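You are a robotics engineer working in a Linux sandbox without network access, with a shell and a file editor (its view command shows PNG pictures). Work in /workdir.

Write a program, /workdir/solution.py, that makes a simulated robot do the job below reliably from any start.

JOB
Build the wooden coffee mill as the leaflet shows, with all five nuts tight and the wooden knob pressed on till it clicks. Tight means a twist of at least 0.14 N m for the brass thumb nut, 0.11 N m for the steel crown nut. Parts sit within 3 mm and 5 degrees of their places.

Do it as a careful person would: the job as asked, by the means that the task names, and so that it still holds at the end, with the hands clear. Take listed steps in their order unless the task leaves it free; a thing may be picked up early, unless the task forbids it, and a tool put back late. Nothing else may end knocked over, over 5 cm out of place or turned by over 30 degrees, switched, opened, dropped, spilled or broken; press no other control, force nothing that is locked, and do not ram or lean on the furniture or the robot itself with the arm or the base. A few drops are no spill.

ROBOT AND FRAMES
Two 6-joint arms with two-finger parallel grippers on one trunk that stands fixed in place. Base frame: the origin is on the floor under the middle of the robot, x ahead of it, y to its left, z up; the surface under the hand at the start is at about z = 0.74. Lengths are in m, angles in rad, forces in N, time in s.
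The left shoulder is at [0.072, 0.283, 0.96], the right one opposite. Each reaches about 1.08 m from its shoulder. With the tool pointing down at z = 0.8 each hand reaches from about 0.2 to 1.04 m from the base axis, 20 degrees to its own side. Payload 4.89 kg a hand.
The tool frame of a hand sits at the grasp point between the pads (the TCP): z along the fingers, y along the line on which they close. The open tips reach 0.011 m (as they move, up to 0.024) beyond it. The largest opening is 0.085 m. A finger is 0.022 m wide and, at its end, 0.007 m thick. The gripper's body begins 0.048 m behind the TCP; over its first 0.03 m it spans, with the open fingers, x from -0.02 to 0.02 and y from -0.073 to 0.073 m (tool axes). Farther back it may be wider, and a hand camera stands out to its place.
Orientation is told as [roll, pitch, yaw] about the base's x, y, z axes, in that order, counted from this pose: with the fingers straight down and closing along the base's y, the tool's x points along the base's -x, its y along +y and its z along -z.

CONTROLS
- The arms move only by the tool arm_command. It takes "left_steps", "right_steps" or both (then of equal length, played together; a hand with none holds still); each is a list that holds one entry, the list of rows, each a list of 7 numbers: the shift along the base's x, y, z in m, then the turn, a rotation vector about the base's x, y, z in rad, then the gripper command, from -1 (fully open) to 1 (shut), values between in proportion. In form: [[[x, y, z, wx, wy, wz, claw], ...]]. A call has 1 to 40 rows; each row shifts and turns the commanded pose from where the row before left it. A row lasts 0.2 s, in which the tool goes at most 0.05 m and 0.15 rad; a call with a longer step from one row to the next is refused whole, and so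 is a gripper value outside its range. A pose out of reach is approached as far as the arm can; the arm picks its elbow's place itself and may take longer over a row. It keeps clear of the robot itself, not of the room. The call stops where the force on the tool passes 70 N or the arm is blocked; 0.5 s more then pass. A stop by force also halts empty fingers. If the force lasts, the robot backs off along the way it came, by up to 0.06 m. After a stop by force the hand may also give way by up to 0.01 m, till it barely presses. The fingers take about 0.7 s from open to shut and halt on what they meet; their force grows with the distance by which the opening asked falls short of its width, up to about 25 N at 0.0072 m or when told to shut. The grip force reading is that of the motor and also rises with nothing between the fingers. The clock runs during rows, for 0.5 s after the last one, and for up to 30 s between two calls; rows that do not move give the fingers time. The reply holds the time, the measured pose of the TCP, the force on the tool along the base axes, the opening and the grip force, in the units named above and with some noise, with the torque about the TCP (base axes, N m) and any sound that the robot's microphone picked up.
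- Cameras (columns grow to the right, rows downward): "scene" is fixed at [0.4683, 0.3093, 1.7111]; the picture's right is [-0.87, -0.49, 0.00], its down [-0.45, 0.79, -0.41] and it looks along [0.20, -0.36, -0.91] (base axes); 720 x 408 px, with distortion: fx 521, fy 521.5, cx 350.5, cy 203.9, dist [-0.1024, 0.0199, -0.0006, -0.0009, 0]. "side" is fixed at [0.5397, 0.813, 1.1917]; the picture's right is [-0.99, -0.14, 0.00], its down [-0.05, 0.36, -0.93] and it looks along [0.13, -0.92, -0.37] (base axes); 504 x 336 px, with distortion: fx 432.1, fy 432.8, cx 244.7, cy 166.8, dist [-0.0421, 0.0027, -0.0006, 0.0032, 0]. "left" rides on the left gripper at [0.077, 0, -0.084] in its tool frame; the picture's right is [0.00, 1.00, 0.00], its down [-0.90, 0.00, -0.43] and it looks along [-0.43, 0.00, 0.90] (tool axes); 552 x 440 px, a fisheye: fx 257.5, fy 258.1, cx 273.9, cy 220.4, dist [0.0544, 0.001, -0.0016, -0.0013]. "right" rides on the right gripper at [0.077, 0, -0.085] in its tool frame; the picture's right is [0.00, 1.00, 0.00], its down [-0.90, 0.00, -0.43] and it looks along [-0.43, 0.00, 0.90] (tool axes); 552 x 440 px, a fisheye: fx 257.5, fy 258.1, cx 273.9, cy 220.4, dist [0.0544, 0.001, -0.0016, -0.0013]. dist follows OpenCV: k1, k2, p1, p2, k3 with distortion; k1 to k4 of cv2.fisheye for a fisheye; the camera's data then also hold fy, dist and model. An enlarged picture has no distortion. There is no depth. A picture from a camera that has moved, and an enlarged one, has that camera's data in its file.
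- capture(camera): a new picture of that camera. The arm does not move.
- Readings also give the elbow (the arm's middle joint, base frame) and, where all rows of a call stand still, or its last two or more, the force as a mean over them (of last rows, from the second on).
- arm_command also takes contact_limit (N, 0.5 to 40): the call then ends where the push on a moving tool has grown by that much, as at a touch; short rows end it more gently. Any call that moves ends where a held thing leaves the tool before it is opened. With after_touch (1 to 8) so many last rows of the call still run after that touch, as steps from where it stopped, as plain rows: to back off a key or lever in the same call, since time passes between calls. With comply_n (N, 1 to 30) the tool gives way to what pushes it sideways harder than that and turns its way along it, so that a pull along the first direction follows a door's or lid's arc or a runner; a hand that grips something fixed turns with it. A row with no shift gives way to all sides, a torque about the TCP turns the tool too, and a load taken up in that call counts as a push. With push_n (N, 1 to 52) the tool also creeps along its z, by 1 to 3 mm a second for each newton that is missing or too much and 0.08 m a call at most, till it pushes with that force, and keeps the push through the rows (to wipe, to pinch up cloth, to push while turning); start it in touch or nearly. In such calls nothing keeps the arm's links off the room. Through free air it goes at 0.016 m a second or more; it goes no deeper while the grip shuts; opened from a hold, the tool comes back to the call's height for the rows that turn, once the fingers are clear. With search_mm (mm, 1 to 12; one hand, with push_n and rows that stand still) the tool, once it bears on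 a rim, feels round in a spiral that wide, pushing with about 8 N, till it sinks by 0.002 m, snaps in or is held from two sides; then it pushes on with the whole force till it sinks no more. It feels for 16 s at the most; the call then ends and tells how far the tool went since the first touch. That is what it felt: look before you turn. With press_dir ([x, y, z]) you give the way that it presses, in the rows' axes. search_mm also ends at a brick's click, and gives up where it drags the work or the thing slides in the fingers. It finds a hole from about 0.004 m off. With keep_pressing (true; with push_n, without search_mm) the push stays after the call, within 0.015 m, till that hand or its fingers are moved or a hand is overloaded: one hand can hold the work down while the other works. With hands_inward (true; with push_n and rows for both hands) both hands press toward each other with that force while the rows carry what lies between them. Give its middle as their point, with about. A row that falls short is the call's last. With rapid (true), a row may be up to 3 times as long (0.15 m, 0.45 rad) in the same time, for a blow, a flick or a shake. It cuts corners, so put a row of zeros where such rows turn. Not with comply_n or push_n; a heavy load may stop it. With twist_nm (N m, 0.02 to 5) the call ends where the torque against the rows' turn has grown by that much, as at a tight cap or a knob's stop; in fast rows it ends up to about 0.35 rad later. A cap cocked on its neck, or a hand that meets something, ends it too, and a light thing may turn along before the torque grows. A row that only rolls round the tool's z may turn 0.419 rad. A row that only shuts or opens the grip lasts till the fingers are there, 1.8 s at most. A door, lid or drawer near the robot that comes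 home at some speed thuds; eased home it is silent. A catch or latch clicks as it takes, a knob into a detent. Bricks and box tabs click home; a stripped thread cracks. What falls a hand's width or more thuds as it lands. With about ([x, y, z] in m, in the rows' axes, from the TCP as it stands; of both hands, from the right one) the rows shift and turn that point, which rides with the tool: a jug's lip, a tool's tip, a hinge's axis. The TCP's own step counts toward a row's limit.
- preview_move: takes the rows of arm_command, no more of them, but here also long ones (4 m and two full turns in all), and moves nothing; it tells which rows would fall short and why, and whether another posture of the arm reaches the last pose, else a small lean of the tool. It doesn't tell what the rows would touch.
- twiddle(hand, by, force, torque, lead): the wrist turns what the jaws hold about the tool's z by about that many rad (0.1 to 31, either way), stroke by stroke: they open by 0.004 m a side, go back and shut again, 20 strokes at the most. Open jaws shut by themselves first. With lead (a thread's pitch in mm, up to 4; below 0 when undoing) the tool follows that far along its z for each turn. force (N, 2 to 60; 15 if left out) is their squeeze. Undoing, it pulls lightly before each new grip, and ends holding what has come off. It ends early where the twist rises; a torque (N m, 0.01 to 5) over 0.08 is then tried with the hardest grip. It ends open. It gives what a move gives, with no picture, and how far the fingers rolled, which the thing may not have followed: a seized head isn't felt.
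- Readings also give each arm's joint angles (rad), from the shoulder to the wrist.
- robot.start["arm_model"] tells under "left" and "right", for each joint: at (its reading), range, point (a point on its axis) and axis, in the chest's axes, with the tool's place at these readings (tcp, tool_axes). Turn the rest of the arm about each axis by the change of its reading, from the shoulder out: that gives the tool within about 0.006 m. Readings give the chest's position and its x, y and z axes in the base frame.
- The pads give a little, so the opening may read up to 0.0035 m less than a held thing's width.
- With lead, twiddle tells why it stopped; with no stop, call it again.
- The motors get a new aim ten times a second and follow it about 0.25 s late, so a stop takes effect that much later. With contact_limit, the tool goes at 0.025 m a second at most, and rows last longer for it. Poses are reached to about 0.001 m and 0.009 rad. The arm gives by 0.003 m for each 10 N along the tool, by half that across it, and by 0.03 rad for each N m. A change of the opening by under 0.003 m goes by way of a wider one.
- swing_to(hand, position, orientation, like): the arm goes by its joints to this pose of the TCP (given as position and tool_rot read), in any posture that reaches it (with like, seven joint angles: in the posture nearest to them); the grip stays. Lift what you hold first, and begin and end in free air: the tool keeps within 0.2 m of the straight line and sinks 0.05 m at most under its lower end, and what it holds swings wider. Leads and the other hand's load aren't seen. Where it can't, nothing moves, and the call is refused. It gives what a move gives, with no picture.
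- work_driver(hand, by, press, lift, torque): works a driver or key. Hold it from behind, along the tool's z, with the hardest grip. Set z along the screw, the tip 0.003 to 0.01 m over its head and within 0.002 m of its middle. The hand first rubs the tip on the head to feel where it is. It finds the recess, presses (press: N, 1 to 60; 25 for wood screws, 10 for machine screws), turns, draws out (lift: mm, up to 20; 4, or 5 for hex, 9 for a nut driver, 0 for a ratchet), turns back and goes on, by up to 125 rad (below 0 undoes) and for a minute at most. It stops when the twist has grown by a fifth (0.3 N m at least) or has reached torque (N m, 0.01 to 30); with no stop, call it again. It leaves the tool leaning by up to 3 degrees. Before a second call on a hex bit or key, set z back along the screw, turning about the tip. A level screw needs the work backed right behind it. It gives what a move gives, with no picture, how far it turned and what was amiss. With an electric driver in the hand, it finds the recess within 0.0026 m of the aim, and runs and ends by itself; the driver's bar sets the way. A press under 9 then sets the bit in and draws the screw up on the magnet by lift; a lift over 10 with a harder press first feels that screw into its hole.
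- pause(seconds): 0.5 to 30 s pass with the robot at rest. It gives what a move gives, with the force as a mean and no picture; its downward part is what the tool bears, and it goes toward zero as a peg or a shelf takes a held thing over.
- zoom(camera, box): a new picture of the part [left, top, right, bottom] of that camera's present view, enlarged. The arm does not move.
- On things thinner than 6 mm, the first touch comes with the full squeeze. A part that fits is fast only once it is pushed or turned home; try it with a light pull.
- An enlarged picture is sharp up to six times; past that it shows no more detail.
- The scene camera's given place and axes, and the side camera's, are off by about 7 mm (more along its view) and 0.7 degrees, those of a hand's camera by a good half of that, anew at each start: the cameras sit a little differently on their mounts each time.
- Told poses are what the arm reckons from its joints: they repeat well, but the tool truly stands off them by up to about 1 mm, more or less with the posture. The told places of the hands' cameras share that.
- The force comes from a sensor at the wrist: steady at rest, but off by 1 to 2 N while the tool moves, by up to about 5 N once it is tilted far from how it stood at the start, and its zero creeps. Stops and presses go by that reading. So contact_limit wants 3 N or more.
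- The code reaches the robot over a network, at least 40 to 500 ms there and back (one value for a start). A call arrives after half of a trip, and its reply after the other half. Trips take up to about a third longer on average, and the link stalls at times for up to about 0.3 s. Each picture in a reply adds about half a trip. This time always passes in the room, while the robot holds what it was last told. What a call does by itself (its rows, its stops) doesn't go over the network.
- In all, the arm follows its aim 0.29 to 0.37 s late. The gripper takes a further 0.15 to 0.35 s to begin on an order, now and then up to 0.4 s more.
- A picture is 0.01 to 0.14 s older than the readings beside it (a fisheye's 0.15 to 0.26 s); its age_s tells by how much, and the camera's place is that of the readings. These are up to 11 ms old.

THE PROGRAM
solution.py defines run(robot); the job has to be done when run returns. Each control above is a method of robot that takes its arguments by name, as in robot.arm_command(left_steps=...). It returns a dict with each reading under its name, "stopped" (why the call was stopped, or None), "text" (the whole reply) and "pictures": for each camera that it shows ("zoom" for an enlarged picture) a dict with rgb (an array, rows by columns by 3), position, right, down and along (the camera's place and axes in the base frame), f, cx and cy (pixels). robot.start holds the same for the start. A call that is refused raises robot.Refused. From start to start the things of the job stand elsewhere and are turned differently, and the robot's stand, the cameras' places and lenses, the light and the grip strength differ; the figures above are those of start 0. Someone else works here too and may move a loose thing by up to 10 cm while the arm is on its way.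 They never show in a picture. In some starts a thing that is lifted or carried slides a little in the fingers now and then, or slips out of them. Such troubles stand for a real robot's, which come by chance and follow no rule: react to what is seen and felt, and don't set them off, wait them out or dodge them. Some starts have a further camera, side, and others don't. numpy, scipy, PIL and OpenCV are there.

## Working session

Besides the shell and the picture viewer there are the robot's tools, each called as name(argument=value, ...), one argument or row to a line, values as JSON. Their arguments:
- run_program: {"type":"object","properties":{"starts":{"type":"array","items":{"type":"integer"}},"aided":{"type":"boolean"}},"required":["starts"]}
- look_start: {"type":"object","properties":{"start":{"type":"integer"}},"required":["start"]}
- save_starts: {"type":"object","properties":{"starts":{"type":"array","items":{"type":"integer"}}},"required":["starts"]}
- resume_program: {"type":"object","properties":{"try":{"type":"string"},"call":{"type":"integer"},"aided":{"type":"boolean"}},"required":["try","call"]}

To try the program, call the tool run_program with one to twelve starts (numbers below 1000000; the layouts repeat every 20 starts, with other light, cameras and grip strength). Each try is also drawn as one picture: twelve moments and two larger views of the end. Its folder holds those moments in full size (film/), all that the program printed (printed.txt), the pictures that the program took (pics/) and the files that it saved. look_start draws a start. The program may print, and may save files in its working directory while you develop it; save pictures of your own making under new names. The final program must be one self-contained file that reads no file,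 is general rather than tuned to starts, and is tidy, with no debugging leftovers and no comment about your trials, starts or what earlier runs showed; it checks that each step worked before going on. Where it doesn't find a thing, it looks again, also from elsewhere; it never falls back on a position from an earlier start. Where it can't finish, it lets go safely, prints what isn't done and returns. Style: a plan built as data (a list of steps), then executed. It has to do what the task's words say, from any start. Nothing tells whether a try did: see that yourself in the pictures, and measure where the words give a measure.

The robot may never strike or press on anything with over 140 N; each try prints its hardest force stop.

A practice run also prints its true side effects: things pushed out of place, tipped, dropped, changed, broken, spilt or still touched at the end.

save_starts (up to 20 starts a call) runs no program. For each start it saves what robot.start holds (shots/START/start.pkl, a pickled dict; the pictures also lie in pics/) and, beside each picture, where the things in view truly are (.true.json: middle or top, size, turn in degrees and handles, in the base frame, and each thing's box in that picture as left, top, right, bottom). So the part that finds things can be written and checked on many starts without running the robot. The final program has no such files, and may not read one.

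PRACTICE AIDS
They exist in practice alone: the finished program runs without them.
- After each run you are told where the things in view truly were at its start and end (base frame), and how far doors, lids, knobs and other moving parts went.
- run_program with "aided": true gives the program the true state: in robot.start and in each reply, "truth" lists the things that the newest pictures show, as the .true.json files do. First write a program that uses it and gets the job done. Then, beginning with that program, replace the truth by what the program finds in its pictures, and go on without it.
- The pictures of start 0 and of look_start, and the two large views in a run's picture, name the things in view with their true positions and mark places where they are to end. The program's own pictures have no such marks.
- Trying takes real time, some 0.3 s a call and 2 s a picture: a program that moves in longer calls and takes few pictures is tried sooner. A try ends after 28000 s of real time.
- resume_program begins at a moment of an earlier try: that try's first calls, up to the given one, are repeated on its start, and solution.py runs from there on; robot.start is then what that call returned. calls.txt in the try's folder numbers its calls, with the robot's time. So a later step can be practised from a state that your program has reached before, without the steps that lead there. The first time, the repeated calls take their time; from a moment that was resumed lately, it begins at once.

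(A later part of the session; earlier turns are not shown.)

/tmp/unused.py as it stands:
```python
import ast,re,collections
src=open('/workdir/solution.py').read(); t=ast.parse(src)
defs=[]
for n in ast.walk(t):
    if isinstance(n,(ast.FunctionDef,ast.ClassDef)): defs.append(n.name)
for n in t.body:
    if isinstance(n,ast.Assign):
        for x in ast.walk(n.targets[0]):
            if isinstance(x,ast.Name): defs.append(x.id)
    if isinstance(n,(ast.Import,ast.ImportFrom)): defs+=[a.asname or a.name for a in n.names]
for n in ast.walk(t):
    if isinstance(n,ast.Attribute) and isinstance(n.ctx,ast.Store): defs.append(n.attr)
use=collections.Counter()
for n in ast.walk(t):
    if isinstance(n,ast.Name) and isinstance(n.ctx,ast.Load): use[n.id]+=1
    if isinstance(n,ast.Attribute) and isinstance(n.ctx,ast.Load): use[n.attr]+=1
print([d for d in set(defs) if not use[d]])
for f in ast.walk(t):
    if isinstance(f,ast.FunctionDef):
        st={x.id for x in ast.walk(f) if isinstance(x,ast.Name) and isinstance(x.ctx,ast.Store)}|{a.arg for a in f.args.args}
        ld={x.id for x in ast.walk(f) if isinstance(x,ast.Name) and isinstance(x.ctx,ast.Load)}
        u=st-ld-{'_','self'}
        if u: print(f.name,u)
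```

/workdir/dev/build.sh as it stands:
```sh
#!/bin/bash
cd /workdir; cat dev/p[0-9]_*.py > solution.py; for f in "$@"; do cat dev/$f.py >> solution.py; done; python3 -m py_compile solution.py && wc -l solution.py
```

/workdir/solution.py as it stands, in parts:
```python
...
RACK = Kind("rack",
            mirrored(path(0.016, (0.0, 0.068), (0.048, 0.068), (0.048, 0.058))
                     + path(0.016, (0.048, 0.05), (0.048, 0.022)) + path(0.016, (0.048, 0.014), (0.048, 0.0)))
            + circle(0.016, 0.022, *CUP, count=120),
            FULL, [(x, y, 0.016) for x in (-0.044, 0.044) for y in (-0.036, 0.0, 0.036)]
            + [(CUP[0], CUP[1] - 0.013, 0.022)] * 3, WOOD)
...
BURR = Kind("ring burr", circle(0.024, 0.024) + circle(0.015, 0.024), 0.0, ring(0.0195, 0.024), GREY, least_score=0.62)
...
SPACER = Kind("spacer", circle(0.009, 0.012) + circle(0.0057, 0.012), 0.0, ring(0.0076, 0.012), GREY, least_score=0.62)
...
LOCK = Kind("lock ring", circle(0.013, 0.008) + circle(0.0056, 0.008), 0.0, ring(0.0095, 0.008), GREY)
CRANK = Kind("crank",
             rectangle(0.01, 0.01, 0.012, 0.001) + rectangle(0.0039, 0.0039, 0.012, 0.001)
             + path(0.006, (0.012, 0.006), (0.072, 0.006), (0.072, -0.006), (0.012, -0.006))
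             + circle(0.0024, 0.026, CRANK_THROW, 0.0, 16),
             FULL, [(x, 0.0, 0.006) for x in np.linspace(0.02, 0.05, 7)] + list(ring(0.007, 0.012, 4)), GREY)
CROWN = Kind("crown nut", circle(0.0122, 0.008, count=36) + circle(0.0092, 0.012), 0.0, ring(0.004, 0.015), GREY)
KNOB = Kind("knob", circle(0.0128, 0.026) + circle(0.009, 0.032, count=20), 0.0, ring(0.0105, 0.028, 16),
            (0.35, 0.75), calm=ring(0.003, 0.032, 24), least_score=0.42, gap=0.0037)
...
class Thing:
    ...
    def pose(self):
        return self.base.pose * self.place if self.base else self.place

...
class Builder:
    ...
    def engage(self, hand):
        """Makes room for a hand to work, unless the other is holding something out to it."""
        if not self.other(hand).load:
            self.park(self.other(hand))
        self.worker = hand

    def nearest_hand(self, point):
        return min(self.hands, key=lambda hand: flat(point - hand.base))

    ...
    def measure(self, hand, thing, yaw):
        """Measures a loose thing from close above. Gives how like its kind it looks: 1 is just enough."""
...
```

View /workdir/my/m.png

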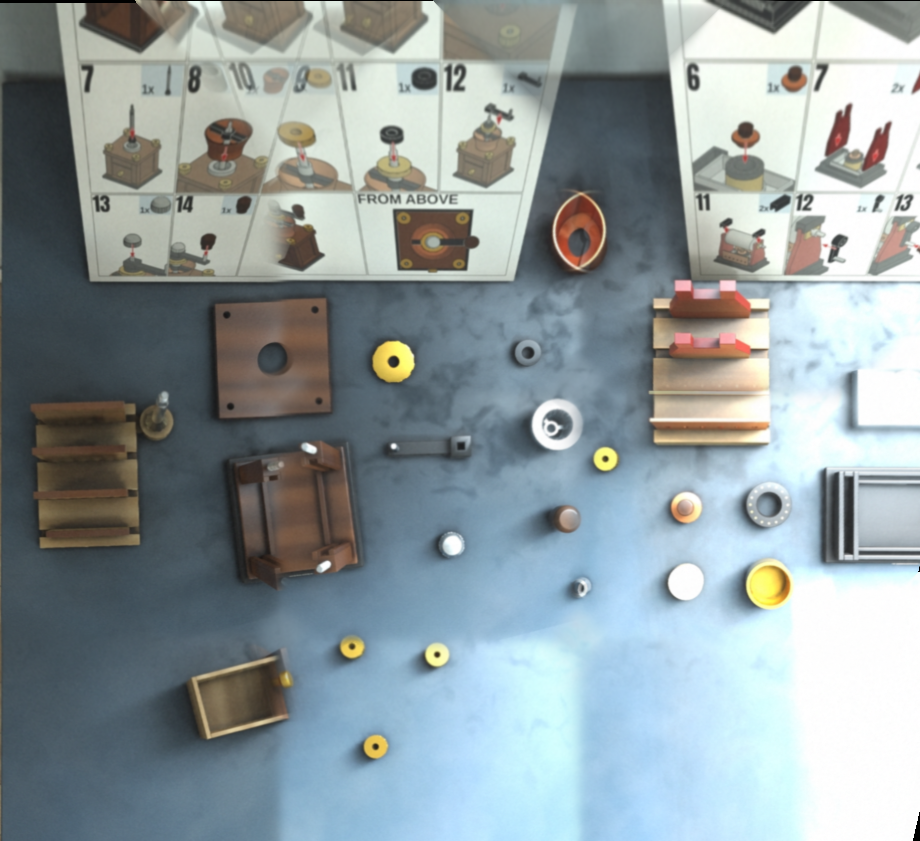

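```bash
cd /workdir; for d in runs/*; do f=$(ls $d/pics/*.png 2>/dev/null | head -1); l=$(ls $d/pics/*.png 2>/dev/null | tail -1); echo $d $(date -r $d/solution.py +%T) $(date -r $f +%T) $(date -r $l +%T) $(date -r $d/film.png +%T) $(wc -l < $d/calls.txt); done 2>/dev/null; nproc; free -g
```

```text
runs/002_start0 18:03:16 00:00:00 00:00:00 00:00:00 7
runs/003_start0 18:04:46 00:00:00 00:00:00 00:00:00 7
runs/004_start0 18:05:58 00:00:00 00:00:00 00:00:00 14
runs/005_start0 18:08:06 00:00:00 00:00:00 00:00:00 92
runs/006_start0 18:13:53 00:00:00 00:00:00 00:00:00 109
runs/007_start0 18:18:13 00:00:00 00:00:00 00:00:00 118
runs/008_start0 18:30:17 00:00:00 00:00:00 00:00:00 21
runs/008_start10 18:30:16 00:00:00 00:00:00 00:00:00 21
runs/008_start8 18:30:18 00:00:00 00:00:00 00:00:00 21
runs/009_start1 18:33:22 00:00:00 00:00:00 00:00:00 21
runs/009_start11 18:31:59 00:00:00 00:00:00 00:00:00 21
runs/009_start12 18:33:25 00:00:00 00:00:00 00:00:00 21
runs/009_start13 18:31:59 00:00:00 00:00:00 00:00:00 21
runs/009_start14 18:31:59 00:00:00 00:00:00 00:00:00 21
runs/009_start2 18:31:59 00:00:00 00:00:00 00:00:00 21
runs/009_start3 18:33:22 00:00:00 00:00:00 00:00:00 21
runs/009_start4 18:32:38 00:00:00 00:00:00 00:00:00 21
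runs/009_start5 18:33:25 00:00:00 00:00:00 00:00:00 21
runs/009_start6 18:32:35 00:00:00 00:00:00 00:00:00 21
runs/009_start7 18:32:40 00:00:00 00:00:00 00:00:00 21
runs/009_start9 18:32:37 00:00:00 00:00:00 00:00:00 21
runs/010_start15 18:35:31 00:00:00 00:00:00 00:00:00 21
runs/010_start16 18:34:56 00:00:00 00:00:00 00:00:00 21
runs/010_start17 18:34:56 00:00:00 00:00:00 00:00:00 21
runs/010_start18 18:34:55 00:00:00 00:00:00 00:00:00 21
runs/010_start19 18:34:56 00:00:00 00:00:00 00:00:00 21
runs/011_start0 18:52:33 00:00:00 00:00:00 00:00:00 69
runs/012_start0 18:57:05 00:00:00 00:00:00 00:00:00 147
runs/013_start0 19:06:05 00:00:00 00:00:00 00:00:00 234
runs/014_start0 19:18:48 00:00:00 00:00:00 00:00:00 262
runs/015_start0 19:29:09 00:00:00 00:00:00 00:00:00 53
runs/016_start0 19:31:40 00:00:00 00:00:00 00:00:00 292
runs/017_start0 19:39:28 00:00:00 00:00:00 00:00:00 409
runs/018_start0 19:52:48 00:00:00 00:00:00 00:00:00 455
runs/019_start0 20:04:59 00:00:00 00:00:00 00:00:00 510
runs/020_start0 20:17:49 00:00:00 00:00:00 00:00:00 542
runs/021_start29 21:05:12 00:00:00 00:00:00 00:00:00 65
runs/022_start35 21:10:07 00:00:00 00:00:00 00:00:00 65
runs/023_start22 21:16:57 00:00:00 00:00:00 00:00:00 261
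runs/024_start23 21:35:14 00:00:00 00:00:00 00:00:00 656
runs/025_start32 23:49:12 00:00:00 00:00:00 00:00:00 277
runs/026_start23 00:10:12 00:00:00 00:00:00 00:00:00 346
runs/027_start23 00:39:44 00:00:00 00:00:00 00:00:00 570
runs/028_start23 01:05:35 00:00:00 450
runs/029_start23 01:09:01 00:00:00 00:00:00 00:00:00 1794
runs/030_start23 02:28:04 00:00:00 00:00:00 00:00:00 513
runs/031_start23 02:38:54 00:00:00 00:00:00 00:00:00 532
runs/032_start20 02:51:39 00:00:00 00:00:00 00:00:00 738
runs/033_start24 03:37:28 00:00:00 00:00:00 00:00:00 204
runs/034_start24 04:00:22 00:00:00 00:00:00 00:00:00 310
runs/035_start24 04:16:42 00:00:00 00:00:00 00:00:00 339
runs/036_start36 04:31:24 00:00:00 00:00:00 00:00:00 940
runs/037_start21 05:32:31 00:00:00 00:00:00 00:00:00 828
runs/038_start52 06:35:19 00:00:00 00:00:00 00:00:00 746
runs/039_start58 07:17:37 00:00:00 00:00:00 00:00:00 798
runs/040_start55 08:07:19 00:00:00 00:00:00 00:00:00 688
runs/041_start30 08:47:22 00:00:00 00:00:00 00:00:00 834
runs/042_start33 09:37:07 00:00:00 00:00:00 00:00:00 933
runs/043_start27 10:30:28 00:00:00 00:00:00 00:00:00 708
runs/044_start28 11:13:38 00:00:00 00:00:00 00:00:00 701
runs/045_start26 11:52:03 00:00:00 00:00:00 00:00:00 462
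runs/047_start26 12:30:12 00:00:00 00:00:00 00:00:00 221
runs/048_start40 12:44:09 00:00:00 00:00:00 00:00:00 683
runs/049_start49 13:34:17 00:00:00 00:00:00 00:00:00 273
2
               total        used        free      shared  buff/cache   available
Mem:               3           0           3           0           0           3
Swap:              0           0           0
```

```bash
cd /workdir; cat > dev/cfg_early.py <<'E'
def _after(b):
    out=[]
    for t in [t for t in b.bench.loose if not t.base]:
        if t.kind not in (KNOB,CROWN,LOCK,SPACER,BURR,CRANK,RACK): continue
        h=b.nearest_hand(t.pose.p); b.engage(h); out.append(f'{t.kind.name} {b.measure(h,t,h.pose.yaw):.2f} {t.pose.p[:2].round(3)}')
    import resource
    _print('; '.join(out), 'MB', resource.getrusage(resource.RUSAGE_SELF).ru_maxrss//1024, 'cpu', round(_time.process_time()))
CFG=dict(attempts=3,last=5,after=_after)
E
dev/build.sh; awk 'length>120' solution.py; python3 /tmp/unused.py; cp solution.py bak4/final4.py; dev/build.sh dbg cfg_early
```

```text
1867 solution.py
['__call__', '__add__', 'run', '__mul__', '__len__']
right_way_round {'view'}
2019 solution.py
```

run_program(
  starts=[49,37,41,44],
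  aided=true,
)

```text
start 49: the program ran to its end; ended at 187 s after 80 calls; force stops 0; side effects: none; picture: runs/051_start49/film.png
truly, at the start (base frame, m): mill frame middle [0.607, 0.106, 0.794], turned -83.0 degrees; grounds drawer middle [0.424, 0.155, 0.761], turned 15.0 degrees; mill wall panel middle [0.626, 0.31, 0.781], turned -88.0 degrees; mill wall panel middle [0.662, 0.312, 0.781], turned -88.0 degrees; mill wall panel middle [0.698, 0.313, 0.781], turned -88.0 degrees; mill front rail middle [0.59, 0.309, 0.759], turned -88.0 degrees; mill top plate middle [0.76, 0.128, 0.745], turned -88.0 degrees; steel ring burr middle [0.691, -0.147, 0.752], turned -173.0 degrees; burr spindle middle [0.696, 0.245, 0.806], turned -88.0 degrees; copper bean hopper middle [0.873, -0.177, 0.76], turned 164.0 degrees; steel spacer middle [0.533, -0.181, 0.746], turned -57.0 degrees; notched grind wheel middle [0.757, 0.008, 0.744], turned 92.0 degrees; black lock ring middle [0.766, -0.124, 0.744], turned 43.0 degrees; mill crank arm middle [0.671, -0.027, 0.753], turned 92.0 degrees; brass thumb nut middle [0.373, 0.024, 0.746], turned 149.0 degrees; brass thumb nut middle [0.659, -0.207, 0.746], turned 44.0 degrees
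truly, at the end (base frame, m): mill frame middle [0.607, 0.106, 0.794], turned -83.0 degrees; grounds drawer middle [0.424, 0.155, 0.761], turned 15.0 degrees; mill wall panel middle [0.626, 0.31, 0.781], turned -88.0 degrees; mill wall panel middle [0.662, 0.312, 0.781], turned -88.0 degrees; mill wall panel middle [0.698, 0.313, 0.781], turned -88.0 degrees; mill front rail middle [0.59, 0.309, 0.759], turned -88.0 degrees; mill top plate middle [0.76, 0.128, 0.745], turned -88.0 degrees; steel ring burr middle [0.691, -0.147, 0.752], turned -173.0 degrees; burr spindle middle [0.696, 0.245, 0.806], turned -88.0 degrees; copper bean hopper middle [0.873, -0.177, 0.76], turned 164.0 degrees; steel spacer middle [0.533, -0.181, 0.746], turned -57.0 degrees; notched grind wheel middle [0.757, 0.008, 0.744], turned 92.0 degrees; black lock ring middle [0.766, -0.124, 0.744], turned 43.0 degrees; mill crank arm middle [0.671, -0.027, 0.753], turned 92.0 degrees; brass thumb nut middle [0.373, 0.024, 0.746], turned 149.0 degrees; brass thumb nut middle [0.659, -0.207, 0.746], turned 44.0 degrees
rack 1.34 [0.642 0.311]; ring burr 1.50 [ 0.691 -0.147]; crank 1.34 [ 0.672 -0.058]; spacer 1.49 [ 0.534 -0.18 ]; lock ring 1.51 [ 0.766 -0.123]; crown nut 1.26 [ 0.576 -0.049]; knob 1.48 [ 0.603 -0.156] MB 279 cpu 45

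real 329 s, calls 80, sim 165.2 13:56:52

start 37: the program ran to its end; ended at 206 s after 80 calls; force stops 0; side effects: none; picture: runs/051_start37/film.png
truly, at the start (base frame, m): mill frame middle [0.475, -0.068, 0.794], turned -128.0 degrees; grounds drawer middle [0.576, 0.113, 0.761], turned 1.0 degrees; mill wall panel middle [0.707, 0.084, 0.781], turned -82.0 degrees; mill wall panel middle [0.743, 0.089, 0.781], turned -82.0 degrees; mill wall panel middle [0.778, 0.094, 0.781], turned -82.0 degrees; mill front rail middle [0.671, 0.079, 0.759], turned -82.0 degrees; mill top plate middle [0.756, -0.08, 0.745], turned -89.0 degrees; steel ring burr middle [0.775, -0.204, 0.752], turned -91.0 degrees; burr spindle middle [0.784, 0.026, 0.806], turned -82.0 degrees; copper bean hopper middle [0.77, -0.307, 0.76], turned -95.0 degrees; steel spacer middle [0.435, -0.3, 0.746], turned 104.0 degrees; notched grind wheel middle [0.687, -0.24, 0.744], turned -3.0 degrees; black lock ring middle [0.515, -0.327, 0.744], turned 40.0 degrees; mill crank arm middle [0.361, -0.238, 0.753], turned 110.0 degrees; brass thumb nut middle [0.654, -0.05, 0.746], turned -132.0 degrees; brass thumb nut middle [0.638, -0.386, 0.746], turned 112.0 degrees
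truly, at the end (base frame, m): mill frame middle [0.475, -0.068, 0.794], turned -128.0 degrees; grounds drawer middle [0.576, 0.113, 0.761], turned 1.0 degrees; mill wall panel middle [0.707, 0.084, 0.781], turned -82.0 degrees; mill wall panel middle [0.743, 0.089, 0.781], turned -82.0 degrees; mill wall panel middle [0.778, 0.094, 0.781], turned -82.0 degrees; mill front rail middle [0.671, 0.079, 0.759], turned -82.0 degrees; mill top plate middle [0.756, -0.08, 0.745], turned -89.0 degrees; steel ring burr middle [0.775, -0.204, 0.752], turned -91.0 degrees; burr spindle middle [0.784, 0.026, 0.806], turned -82.0 degrees; copper bean hopper middle [0.77, -0.307, 0.76], turned -95.0 degrees; steel spacer middle [0.435, -0.3, 0.746], turned 104.0 degrees; notched grind wheel middle [0.687, -0.24, 0.744], turned -3.0 degrees; black lock ring middle [0.515, -0.327, 0.744], turned 40.0 degrees; mill crank arm middle [0.361, -0.238, 0.753], turned 110.0 degrees; brass thumb nut middle [0.654, -0.05, 0.746], turned -132.0 degrees; brass thumb nut middle [0.638, -0.386, 0.746], turned 112.0 degrees
rack 1.32 [0.725 0.087]; ring burr 1.48 [ 0.775 -0.203]; crank 1.48 [ 0.373 -0.266]; spacer 1.41 [ 0.436 -0.3  ]; lock ring 1.56 [ 0.515 -0.327]; crown nut 1.29 [ 0.577 -0.335]; knob 1.42 [ 0.633 -0.12 ] MB 278 cpu 45

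real 338 s, calls 80, sim 183.8 13:57:02

start 41: the program ran to its end; ended at 196 s after 82 calls; force stops 0; side effects: none; picture: runs/051_start41/film.png
truly, at the start (base frame, m): mill frame middle [0.403, 0.008, 0.794], turned -89.0 degrees; grounds drawer middle [0.494, 0.202, 0.761], turned 61.0 degrees; mill wall panel middle [0.672, 0.223, 0.781], turned -90.0 degrees; mill wall panel middle [0.708, 0.223, 0.781], turned -90.0 degrees; mill wall panel middle [0.744, 0.223, 0.781], turned -90.0 degrees; mill front rail middle [0.636, 0.223, 0.759], turned -90.0 degrees; mill top plate middle [0.691, 0.012, 0.745], turned -90.0 degrees; steel ring burr middle [0.588, -0.004, 0.752], turned 161.0 degrees; burr spindle middle [0.74, 0.155, 0.806], turned -90.0 degrees; copper bean hopper middle [0.704, -0.164, 0.76], turned -94.0 degrees; steel spacer middle [0.425, -0.166, 0.746], turned 137.0 degrees; notched grind wheel middle [0.445, -0.233, 0.744], turned -170.0 degrees; black lock ring middle [0.408, -0.324, 0.744], turned -28.0 degrees; mill crank arm middle [0.547, -0.169, 0.753], turned -89.0 degrees; brass thumb nut middle [0.559, -0.073, 0.746], turned 138.0 degrees; brass thumb nut middle [0.5, -0.209, 0.746], turned -120.0 degrees
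truly, at the end (base frame, m): mill frame middle [0.403, 0.008, 0.794], turned -89.0 degrees; grounds drawer middle [0.494, 0.202, 0.761], turned 61.0 degrees; mill wall panel middle [0.672, 0.223, 0.781], turned -90.0 degrees; mill wall panel middle [0.708, 0.223, 0.781], turned -90.0 degrees; mill wall panel middle [0.744, 0.223, 0.781], turned -90.0 degrees; mill front rail middle [0.636, 0.223, 0.759], turned -90.0 degrees; mill top plate middle [0.691, 0.012, 0.745], turned -90.0 degrees; steel ring burr middle [0.588, -0.004, 0.752], turned 161.0 degrees; burr spindle middle [0.74, 0.155, 0.806], turned -90.0 degrees; copper bean hopper middle [0.704, -0.164, 0.76], turned -94.0 degrees; steel spacer middle [0.425, -0.166, 0.746], turned 137.0 degrees; notched grind wheel middle [0.445, -0.233, 0.744], turned -170.0 degrees; black lock ring middle [0.408, -0.324, 0.744], turned -28.0 degrees; mill crank arm middle [0.547, -0.169, 0.753], turned -89.0 degrees; brass thumb nut middle [0.559, -0.073, 0.746], turned 138.0 degrees; brass thumb nut middle [0.5, -0.209, 0.746], turned -120.0 degrees
rack 1.35 [0.689 0.224]; ring burr 1.46 [ 0.588 -0.005]; crank 1.36 [ 0.546 -0.138]; spacer 1.40 [ 0.425 -0.167]; lock ring 1.49 [ 0.407 -0.325]; crown nut 1.22 [0.577 0.089]; knob 1.24 [ 0.747 -0.087] MB 279 cpu 45

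real 339 s, calls 82, sim 191.0 13:57:03

start 44: the program ran to its end; ended at 202 s after 82 calls; force stops 0; side effects: none; picture: runs/051_start44/film.png
truly, at the start (base frame, m): mill frame middle [0.627, -0.043, 0.794], turned 157.0 degrees; grounds drawer middle [0.561, 0.137, 0.761], turned -7.0 degrees; mill wall panel middle [0.735, 0.163, 0.781], turned -90.0 degrees; mill wall panel middle [0.771, 0.163, 0.781], turned -90.0 degrees; mill wall panel middle [0.807, 0.163, 0.781], turned -90.0 degrees; mill front rail middle [0.699, 0.163, 0.759], turned -90.0 degrees; mill top plate middle [0.791, -0.029, 0.745], turned -80.0 degrees; steel ring burr middle [0.936, -0.318, 0.752], turned 113.0 degrees; burr spindle middle [0.803, 0.095, 0.806], turned -90.0 degrees; copper bean hopper middle [0.802, -0.265, 0.76], turned -125.0 degrees; steel spacer middle [0.858, -0.175, 0.746], turned -29.0 degrees; notched grind wheel middle [0.587, -0.267, 0.744], turned -169.0 degrees; black lock ring middle [0.76, -0.14, 0.744], turned 38.0 degrees; mill crank arm middle [0.455, -0.098, 0.753], turned -43.0 degrees; brass thumb nut middle [0.63, -0.171, 0.746], turned 87.0 degrees; brass thumb nut middle [0.483, 0.055, 0.746], turned 63.0 degrees
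truly, at the end (base frame, m): mill frame middle [0.627, -0.043, 0.794], turned 157.0 degrees; grounds drawer middle [0.561, 0.137, 0.761], turned -7.0 degrees; mill wall panel middle [0.735, 0.163, 0.781], turned -90.0 degrees; mill wall panel middle [0.771, 0.163, 0.781], turned -90.0 degrees; mill wall panel middle [0.807, 0.163, 0.781], turned -90.0 degrees; mill front rail middle [0.699, 0.163, 0.759], turned -90.0 degrees; mill top plate middle [0.791, -0.029, 0.745], turned -80.0 degrees; steel ring burr middle [0.936, -0.318, 0.752], turned 113.0 degrees; burr spindle middle [0.803, 0.095, 0.806], turned -90.0 degrees; copper bean hopper middle [0.802, -0.265, 0.76], turned -125.0 degrees; steel spacer middle [0.858, -0.175, 0.746], turned -29.0 degrees; notched grind wheel middle [0.587, -0.267, 0.744], turned -169.0 degrees; black lock ring middle [0.76, -0.14, 0.744], turned 38.0 degrees; mill crank arm middle [0.455, -0.098, 0.753], turned -43.0 degrees; brass thumb nut middle [0.63, -0.171, 0.746], turned 87.0 degrees; brass thumb nut middle [0.483, 0.055, 0.746], turned 63.0 degrees
rack 1.36 [0.752 0.162]; ring burr 1.50 [ 0.935 -0.318]; crank 1.43 [ 0.431 -0.077]; spacer 1.33 [ 0.857 -0.175]; lock ring 1.39 [ 0.76  -0.141]; crown nut 1.23 [0.453 0.006]; knob 1.59 [ 0.519 -0.33 ] MB 280 cpu 44

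real 337 s, calls 82, sim 198.4 13:57:00
```

```bash
cd /workdir; grep -h "mount \|front \[\|label " runs/051*/log.txt; dev/build.sh; cmp solution.py bak4/final4.py
```

```text
   mount [ 0.9267 -0.4103 -6.3702 -3.0101  5.6189  2.396 ]
   mount [ 4.1505  4.9164  2.8093  1.9708  0.8698 -0.2642]
   label -0.062
   label 0.548
   front [ 0.475  -0.0671  0.74  ] -128.319422117223
   mount [ 2.6143  0.0618 -2.1144  6.9696 -0.4999  5.0849]
   mount [ 4.8589 -3.2847 -6.9036  5.7715  1.7277  6.7192]
   label -0.191
   label 0.614
   front [0.4028 0.0076 0.74  ] -88.47503030672941
   mount [ 2.8518  3.3442  2.0019  9.0964 -1.3311 -6.1311]
   mount [ 3.8943 -4.124  -5.0679 -5.5677 -6.6501 -4.1613]
   label 0.530
   label -0.004
   front [ 0.6263 -0.0437  0.74  ] 157.1410847474245
   mount [  1.4274  -4.0401 -10.3879  -1.6145  -8.1632   3.1829]
   mount [-1.045   2.6217 -1.6199 -0.8209  1.38    0.8543]
   label -0.020
   label 0.602
   front [0.6075 0.1052 0.74  ] -82.85949912297797
1867 solution.py
```

run_program(
  starts=[61,69,77,66],
)

```text
start 61: the program ran to its end; ended at 1438 s after 701 calls; force stops 0; side effects: none; picture: runs/052_start61/film.png
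truly, at the start (base frame, m): mill frame middle [0.403, 0.008, 0.794], turned -89.0 degrees; grounds drawer middle [0.494, 0.202, 0.761], turned 61.0 degrees; mill wall panel middle [0.672, 0.223, 0.781], turned -90.0 degrees; mill wall panel middle [0.708, 0.223, 0.781], turned -90.0 degrees; mill wall panel middle [0.744, 0.223, 0.781], turned -90.0 degrees; mill front rail middle [0.636, 0.223, 0.759], turned -90.0 degrees; mill top plate middle [0.691, 0.012, 0.745], turned -90.0 degrees; steel ring burr middle [0.588, -0.004, 0.752], turned 161.0 degrees; burr spindle middle [0.74, 0.155, 0.806], turned -90.0 degrees; copper bean hopper middle [0.704, -0.164, 0.76], turned -94.0 degrees; steel spacer middle [0.425, -0.166, 0.746], turned 137.0 degrees; notched grind wheel middle [0.445, -0.233, 0.744], turned -170.0 degrees; black lock ring middle [0.408, -0.324, 0.744], turned -28.0 degrees; mill crank arm middle [0.547, -0.169, 0.753], turned -89.0 degrees; brass thumb nut middle [0.559, -0.073, 0.746], turned 138.0 degrees; brass thumb nut middle [0.5, -0.209, 0.746], turned -120.0 degrees
truly, at the end (base frame, m): mill frame middle [0.403, 0.008, 0.794], turned -90.0 degrees; grounds drawer middle [0.39, 0.008, 0.775], turned -90.0 degrees; mill wall panel middle [0.403, -0.037, 0.789], turned 0.0 degrees; mill wall panel middle [0.448, 0.008, 0.789], turned -90.0 degrees; mill wall panel middle [0.402, 0.053, 0.789], turned 0.0 degrees; mill front rail middle [0.358, 0.008, 0.811], turned -90.0 degrees; mill top plate middle [0.403, 0.008, 0.829], turned -90.0 degrees; steel ring burr middle [0.403, 0.007, 0.83], turned 161.0 degrees; burr spindle middle [0.403, 0.008, 0.871], turned -91.0 degrees; copper bean hopper middle [0.403, 0.007, 0.854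], turned -90.0 degrees; steel spacer middle [0.403, 0.007, 0.88], turned 151.0 degrees; notched grind wheel middle [0.403, 0.007, 0.89], turned -155.0 degrees; black lock ring middle [0.403, 0.007, 0.898], turned 6.0 degrees; mill crank arm middle [0.403, -0.024, 0.914], turned -89.0 degrees; brass thumb nut middle [0.449, -0.038, 0.84], turned 134.0 degrees; brass thumb nut middle [0.357, -0.038, 0.84], turned -124.0 degrees
The coffee mill is built.

start 69: the program ran to its end; ended at 1704 s after 722 calls; force stops 0; side effects: none; picture: runs/052_start69/film.png
truly, at the start (base frame, m): mill frame middle [0.607, 0.106, 0.794], turned -83.0 degrees; grounds drawer middle [0.424, 0.155, 0.761], turned 15.0 degrees; mill wall panel middle [0.626, 0.31, 0.781], turned -88.0 degrees; mill wall panel middle [0.662, 0.312, 0.781], turned -88.0 degrees; mill wall panel middle [0.698, 0.313, 0.781], turned -88.0 degrees; mill front rail middle [0.59, 0.309, 0.759], turned -88.0 degrees; mill top plate middle [0.76, 0.128, 0.745], turned -88.0 degrees; steel ring burr middle [0.691, -0.147, 0.752], turned -173.0 degrees; burr spindle middle [0.696, 0.245, 0.806], turned -88.0 degrees; copper bean hopper middle [0.873, -0.177, 0.76], turned 164.0 degrees; steel spacer middle [0.533, -0.181, 0.746], turned -57.0 degrees; notched grind wheel middle [0.757, 0.008, 0.744], turned 92.0 degrees; black lock ring middle [0.766, -0.124, 0.744], turned 43.0 degrees; mill crank arm middle [0.671, -0.027, 0.753], turned 92.0 degrees; brass thumb nut middle [0.373, 0.024, 0.746], turned 149.0 degrees; brass thumb nut middle [0.659, -0.207, 0.746], turned 44.0 degrees
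truly, at the end (base frame, m): mill frame middle [0.607, 0.106, 0.794], turned -84.0 degrees; grounds drawer middle [0.594, 0.105, 0.775], turned -84.0 degrees; mill wall panel middle [0.612, 0.062, 0.789], turned -174.0 degrees; mill wall panel middle [0.652, 0.111, 0.789], turned 96.0 degrees; mill wall panel middle [0.603, 0.151, 0.789], turned -174.0 degrees; mill front rail middle [0.563, 0.102, 0.811], turned -84.0 degrees; mill top plate middle [0.608, 0.107, 0.829], turned -174.0 degrees; steel ring burr middle [0.608, 0.108, 0.83], turned -169.0 degrees; burr spindle middle [0.608, 0.107, 0.871], turned -80.0 degrees; copper bean hopper middle [0.608, 0.107, 0.854], turned -85.0 degrees; steel spacer middle [0.607, 0.107, 0.88], turned -35.0 degrees; notched grind wheel middle [0.607, 0.107, 0.89], turned 64.0 degrees; black lock ring middle [0.607, 0.107, 0.898], turned 37.0 degrees; mill crank arm middle [0.611, 0.076, 0.914], turned -83.0 degrees; brass thumb nut middle [0.648, 0.157, 0.84], turned 151.0 degrees; brass thumb nut middle [0.557, 0.148, 0.84], turned 133.0 degrees
put the drawer in: the drawer is not where it was seen
The coffee mill is built.

start 77: the program ran to its end; ended at 1484 s after 726 calls; force stops 0; side effects: none; picture: runs/052_start77/film.png
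truly, at the start (base frame, m): mill frame middle [0.475, -0.068, 0.794], turned -128.0 degrees; grounds drawer middle [0.576, 0.113, 0.761], turned 1.0 degrees; mill wall panel middle [0.707, 0.084, 0.781], turned -82.0 degrees; mill wall panel middle [0.743, 0.089, 0.781], turned -82.0 degrees; mill wall panel middle [0.778, 0.094, 0.781], turned -82.0 degrees; mill front rail middle [0.671, 0.079, 0.759], turned -82.0 degrees; mill top plate middle [0.756, -0.08, 0.745], turned -89.0 degrees; steel ring burr middle [0.775, -0.204, 0.752], turned -91.0 degrees; burr spindle middle [0.784, 0.026, 0.806], turned -82.0 degrees; copper bean hopper middle [0.77, -0.307, 0.76], turned -95.0 degrees; steel spacer middle [0.435, -0.3, 0.746], turned 104.0 degrees; notched grind wheel middle [0.687, -0.24, 0.744], turned -3.0 degrees; black lock ring middle [0.515, -0.327, 0.744], turned 40.0 degrees; mill crank arm middle [0.361, -0.238, 0.753], turned 110.0 degrees; brass thumb nut middle [0.654, -0.05, 0.746], turned -132.0 degrees; brass thumb nut middle [0.638, -0.386, 0.746], turned 112.0 degrees
truly, at the end (base frame, m): mill frame middle [0.476, -0.067, 0.794], turned -130.0 degrees; grounds drawer middle [0.466, -0.059, 0.775], turned -130.0 degrees; mill wall panel middle [0.447, -0.102, 0.789], turned -40.0 degrees; mill wall panel middle [0.511, -0.096, 0.789], turned 50.0 degrees; mill wall panel middle [0.505, -0.033, 0.789], turned -40.0 degrees; mill front rail middle [0.441, -0.039, 0.811], turned 50.0 degrees; mill top plate middle [0.476, -0.067, 0.829], turned -40.0 degrees; steel ring burr middle [0.477, -0.067, 0.83], turned -72.0 degrees; burr spindle middle [0.477, -0.067, 0.871], turned 50.0 degrees; copper bean hopper middle [0.477, -0.067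, 0.854], turned -130.0 degrees; steel spacer middle [0.477, -0.068, 0.88], turned 126.0 degrees; notched grind wheel middle [0.477, -0.068, 0.89], turned 17.0 degrees; black lock ring middle [0.477, -0.068, 0.898], turned 59.0 degrees; mill crank arm middle [0.456, -0.092, 0.914], turned -130.0 degrees; brass thumb nut middle [0.47, -0.002, 0.84], turned -156.0 degrees; brass thumb nut middle [0.482, -0.132, 0.84], turned 128.0 degrees
The coffee mill is built.

start 66: the program ran to its end; ended at 1693 s after 748 calls; force stops 0; side effects: none; picture: runs/052_start66/film.png
truly, at the start (base frame, m): mill frame middle [0.597, 0.007, 0.794], turned 110.0 degrees; grounds drawer middle [0.537, 0.186, 0.761], turned 115.0 degrees; mill wall panel middle [0.725, 0.206, 0.781], turned -83.0 degrees; mill wall panel middle [0.761, 0.211, 0.781], turned -83.0 degrees; mill wall panel middle [0.796, 0.215, 0.781], turned -83.0 degrees; mill front rail middle [0.689, 0.202, 0.759], turned -83.0 degrees; mill top plate middle [0.759, 0.021, 0.745], turned -85.0 degrees; steel ring burr middle [0.779, -0.117, 0.752], turned -100.0 degrees; burr spindle middle [0.801, 0.147, 0.806], turned -83.0 degrees; copper bean hopper middle [0.818, -0.29, 0.76], turned 167.0 degrees; steel spacer middle [0.757, -0.2, 0.746], turned -123.0 degrees; notched grind wheel middle [0.448, -0.125, 0.744], turned 121.0 degrees; black lock ring middle [0.629, -0.217, 0.744], turned -123.0 degrees; mill crank arm middle [0.696, -0.197, 0.753], turned 61.0 degrees; brass thumb nut middle [0.718, -0.114, 0.746], turned 75.0 degrees; brass thumb nut middle [0.556, -0.179, 0.746], turned -105.0 degrees
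truly, at the end (base frame, m): mill frame middle [0.596, 0.007, 0.794], turned 108.0 degrees; grounds drawer middle [0.609, 0.011, 0.775], turned 109.0 degrees; mill wall panel middle [0.582, 0.05, 0.789], turned 19.0 degrees; mill wall panel middle [0.553, -0.007, 0.789], turned -72.0 degrees; mill wall panel middle [0.611, -0.035, 0.789], turned 19.0 degrees; mill front rail middle [0.639, 0.021, 0.811], turned -71.0 degrees; mill top plate middle [0.597, 0.007, 0.829], turned -162.0 degrees; steel ring burr middle [0.597, 0.008, 0.83], turned -82.0 degrees; burr spindle middle [0.597, 0.008, 0.871], turned 109.0 degrees; copper bean hopper middle [0.597, 0.007, 0.854], turned -72.0 degrees; steel spacer middle [0.597, 0.007, 0.88], turned -89.0 degrees; notched grind wheel middle [0.597, 0.007, 0.89], turned 139.0 degrees; black lock ring middle [0.597, 0.007, 0.898], turned -89.0 degrees; mill crank arm middle [0.587, 0.037, 0.914], turned 109.0 degrees; brass thumb nut middle [0.538, 0.036, 0.84], turned 81.0 degrees; brass thumb nut middle [0.626, 0.065, 0.84], turned -106.0 degrees
put the top plate on: the fingers came down on something
press the knob on: the knob is not where it was seen
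The coffee mill is built.
```

```bash
cd /workdir; cat dev/end.py; python3 dev/end.py 052_start61 052_start69 052_start77 052_start66
```

```text
import sys,glob,cv2,numpy as np
out=[]
for r in sys.argv[1:]:
    d=glob.glob(f'/workdir/runs/{r}_*')[0]
    p=sorted(glob.glob(d+'/pics/*_zoom.png'),key=lambda s:int(s.split('/')[-1].split('_')[0]))[-1]
    ims=[cv2.imread(f) for f in (p,sorted(glob.glob(d+'/film/*.png'))[-1])]
    ims=[cv2.resize(i,(int(i.shape[1]*330/i.shape[0]),330),interpolation=cv2.INTER_AREA) for i in ims]
    row=np.hstack(ims); row=np.pad(row,((0,0),(0,max(0,960-row.shape[1])),(0,0)))[:,:960]
    cv2.putText(row,d.split('/')[-1],(4,16),0,0.55,(0,255,255),1); out.append(row)
    calls=[l.split()[-1][0] for l in open(d+'/calls.txt') if l.strip()]
    s=''.join(calls); print(d,'twiddles',s.count('t'),'after the last:',s[s.rfind('t'):])
cv2.imwrite('/workdir/my/end.png',np.vstack(out))Traceback (most recent call last):
  File "/workdir/dev/end.py", line 4, in <module>
    d=glob.glob(f'/workdir/runs/{r}_*')[0]
      ~~~~~~~~~~~~~~~~~~~~~~~~~~~~~~~~~^^^
IndexError: list index out of range
```

View /workdir/my/end.png

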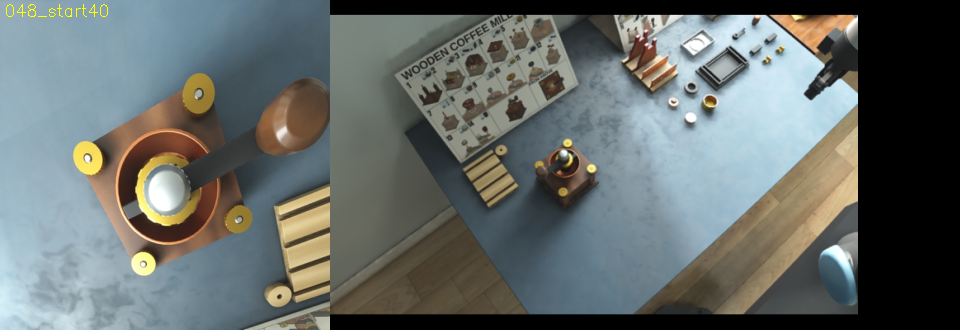

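```bash
cd /workdir; sed -i "s|{r}_\*'|{r}*'|" dev/end.py; python3 dev/end.py 052_start61 052_start69 052_start77 052_start66
```

```text
/workdir/runs/052_start61 twiddles 5 after the last: taaaaaaaaaazaaaaazaazzzaaaaaaaaaaaaaaazzzaaaaaaaaaaaaaazzza
/workdir/runs/052_start69 twiddles 5 after the last: taaaaaaaaaazaaaaazaazzzaaaaaaaazzzaaaaaaaaaaaaaaazzzaaaaaaaaaaaaaazzza
/workdir/runs/052_start77 twiddles 5 after the last: taaaaaaaaazaaaaazaazzzaaaaaaaaazzzaaaaaaaaaaaaaazzzaaaaaaaaaaaaaazzza
/workdir/runs/052_start66 twiddles 5 after the last: taaaaaaaaaazaazazazaazazazazazazazaaaaazaazzzaaaaaaaaazzzaaaaaaaaaaaaazzzaaaaaaaaaaaaazzza
```

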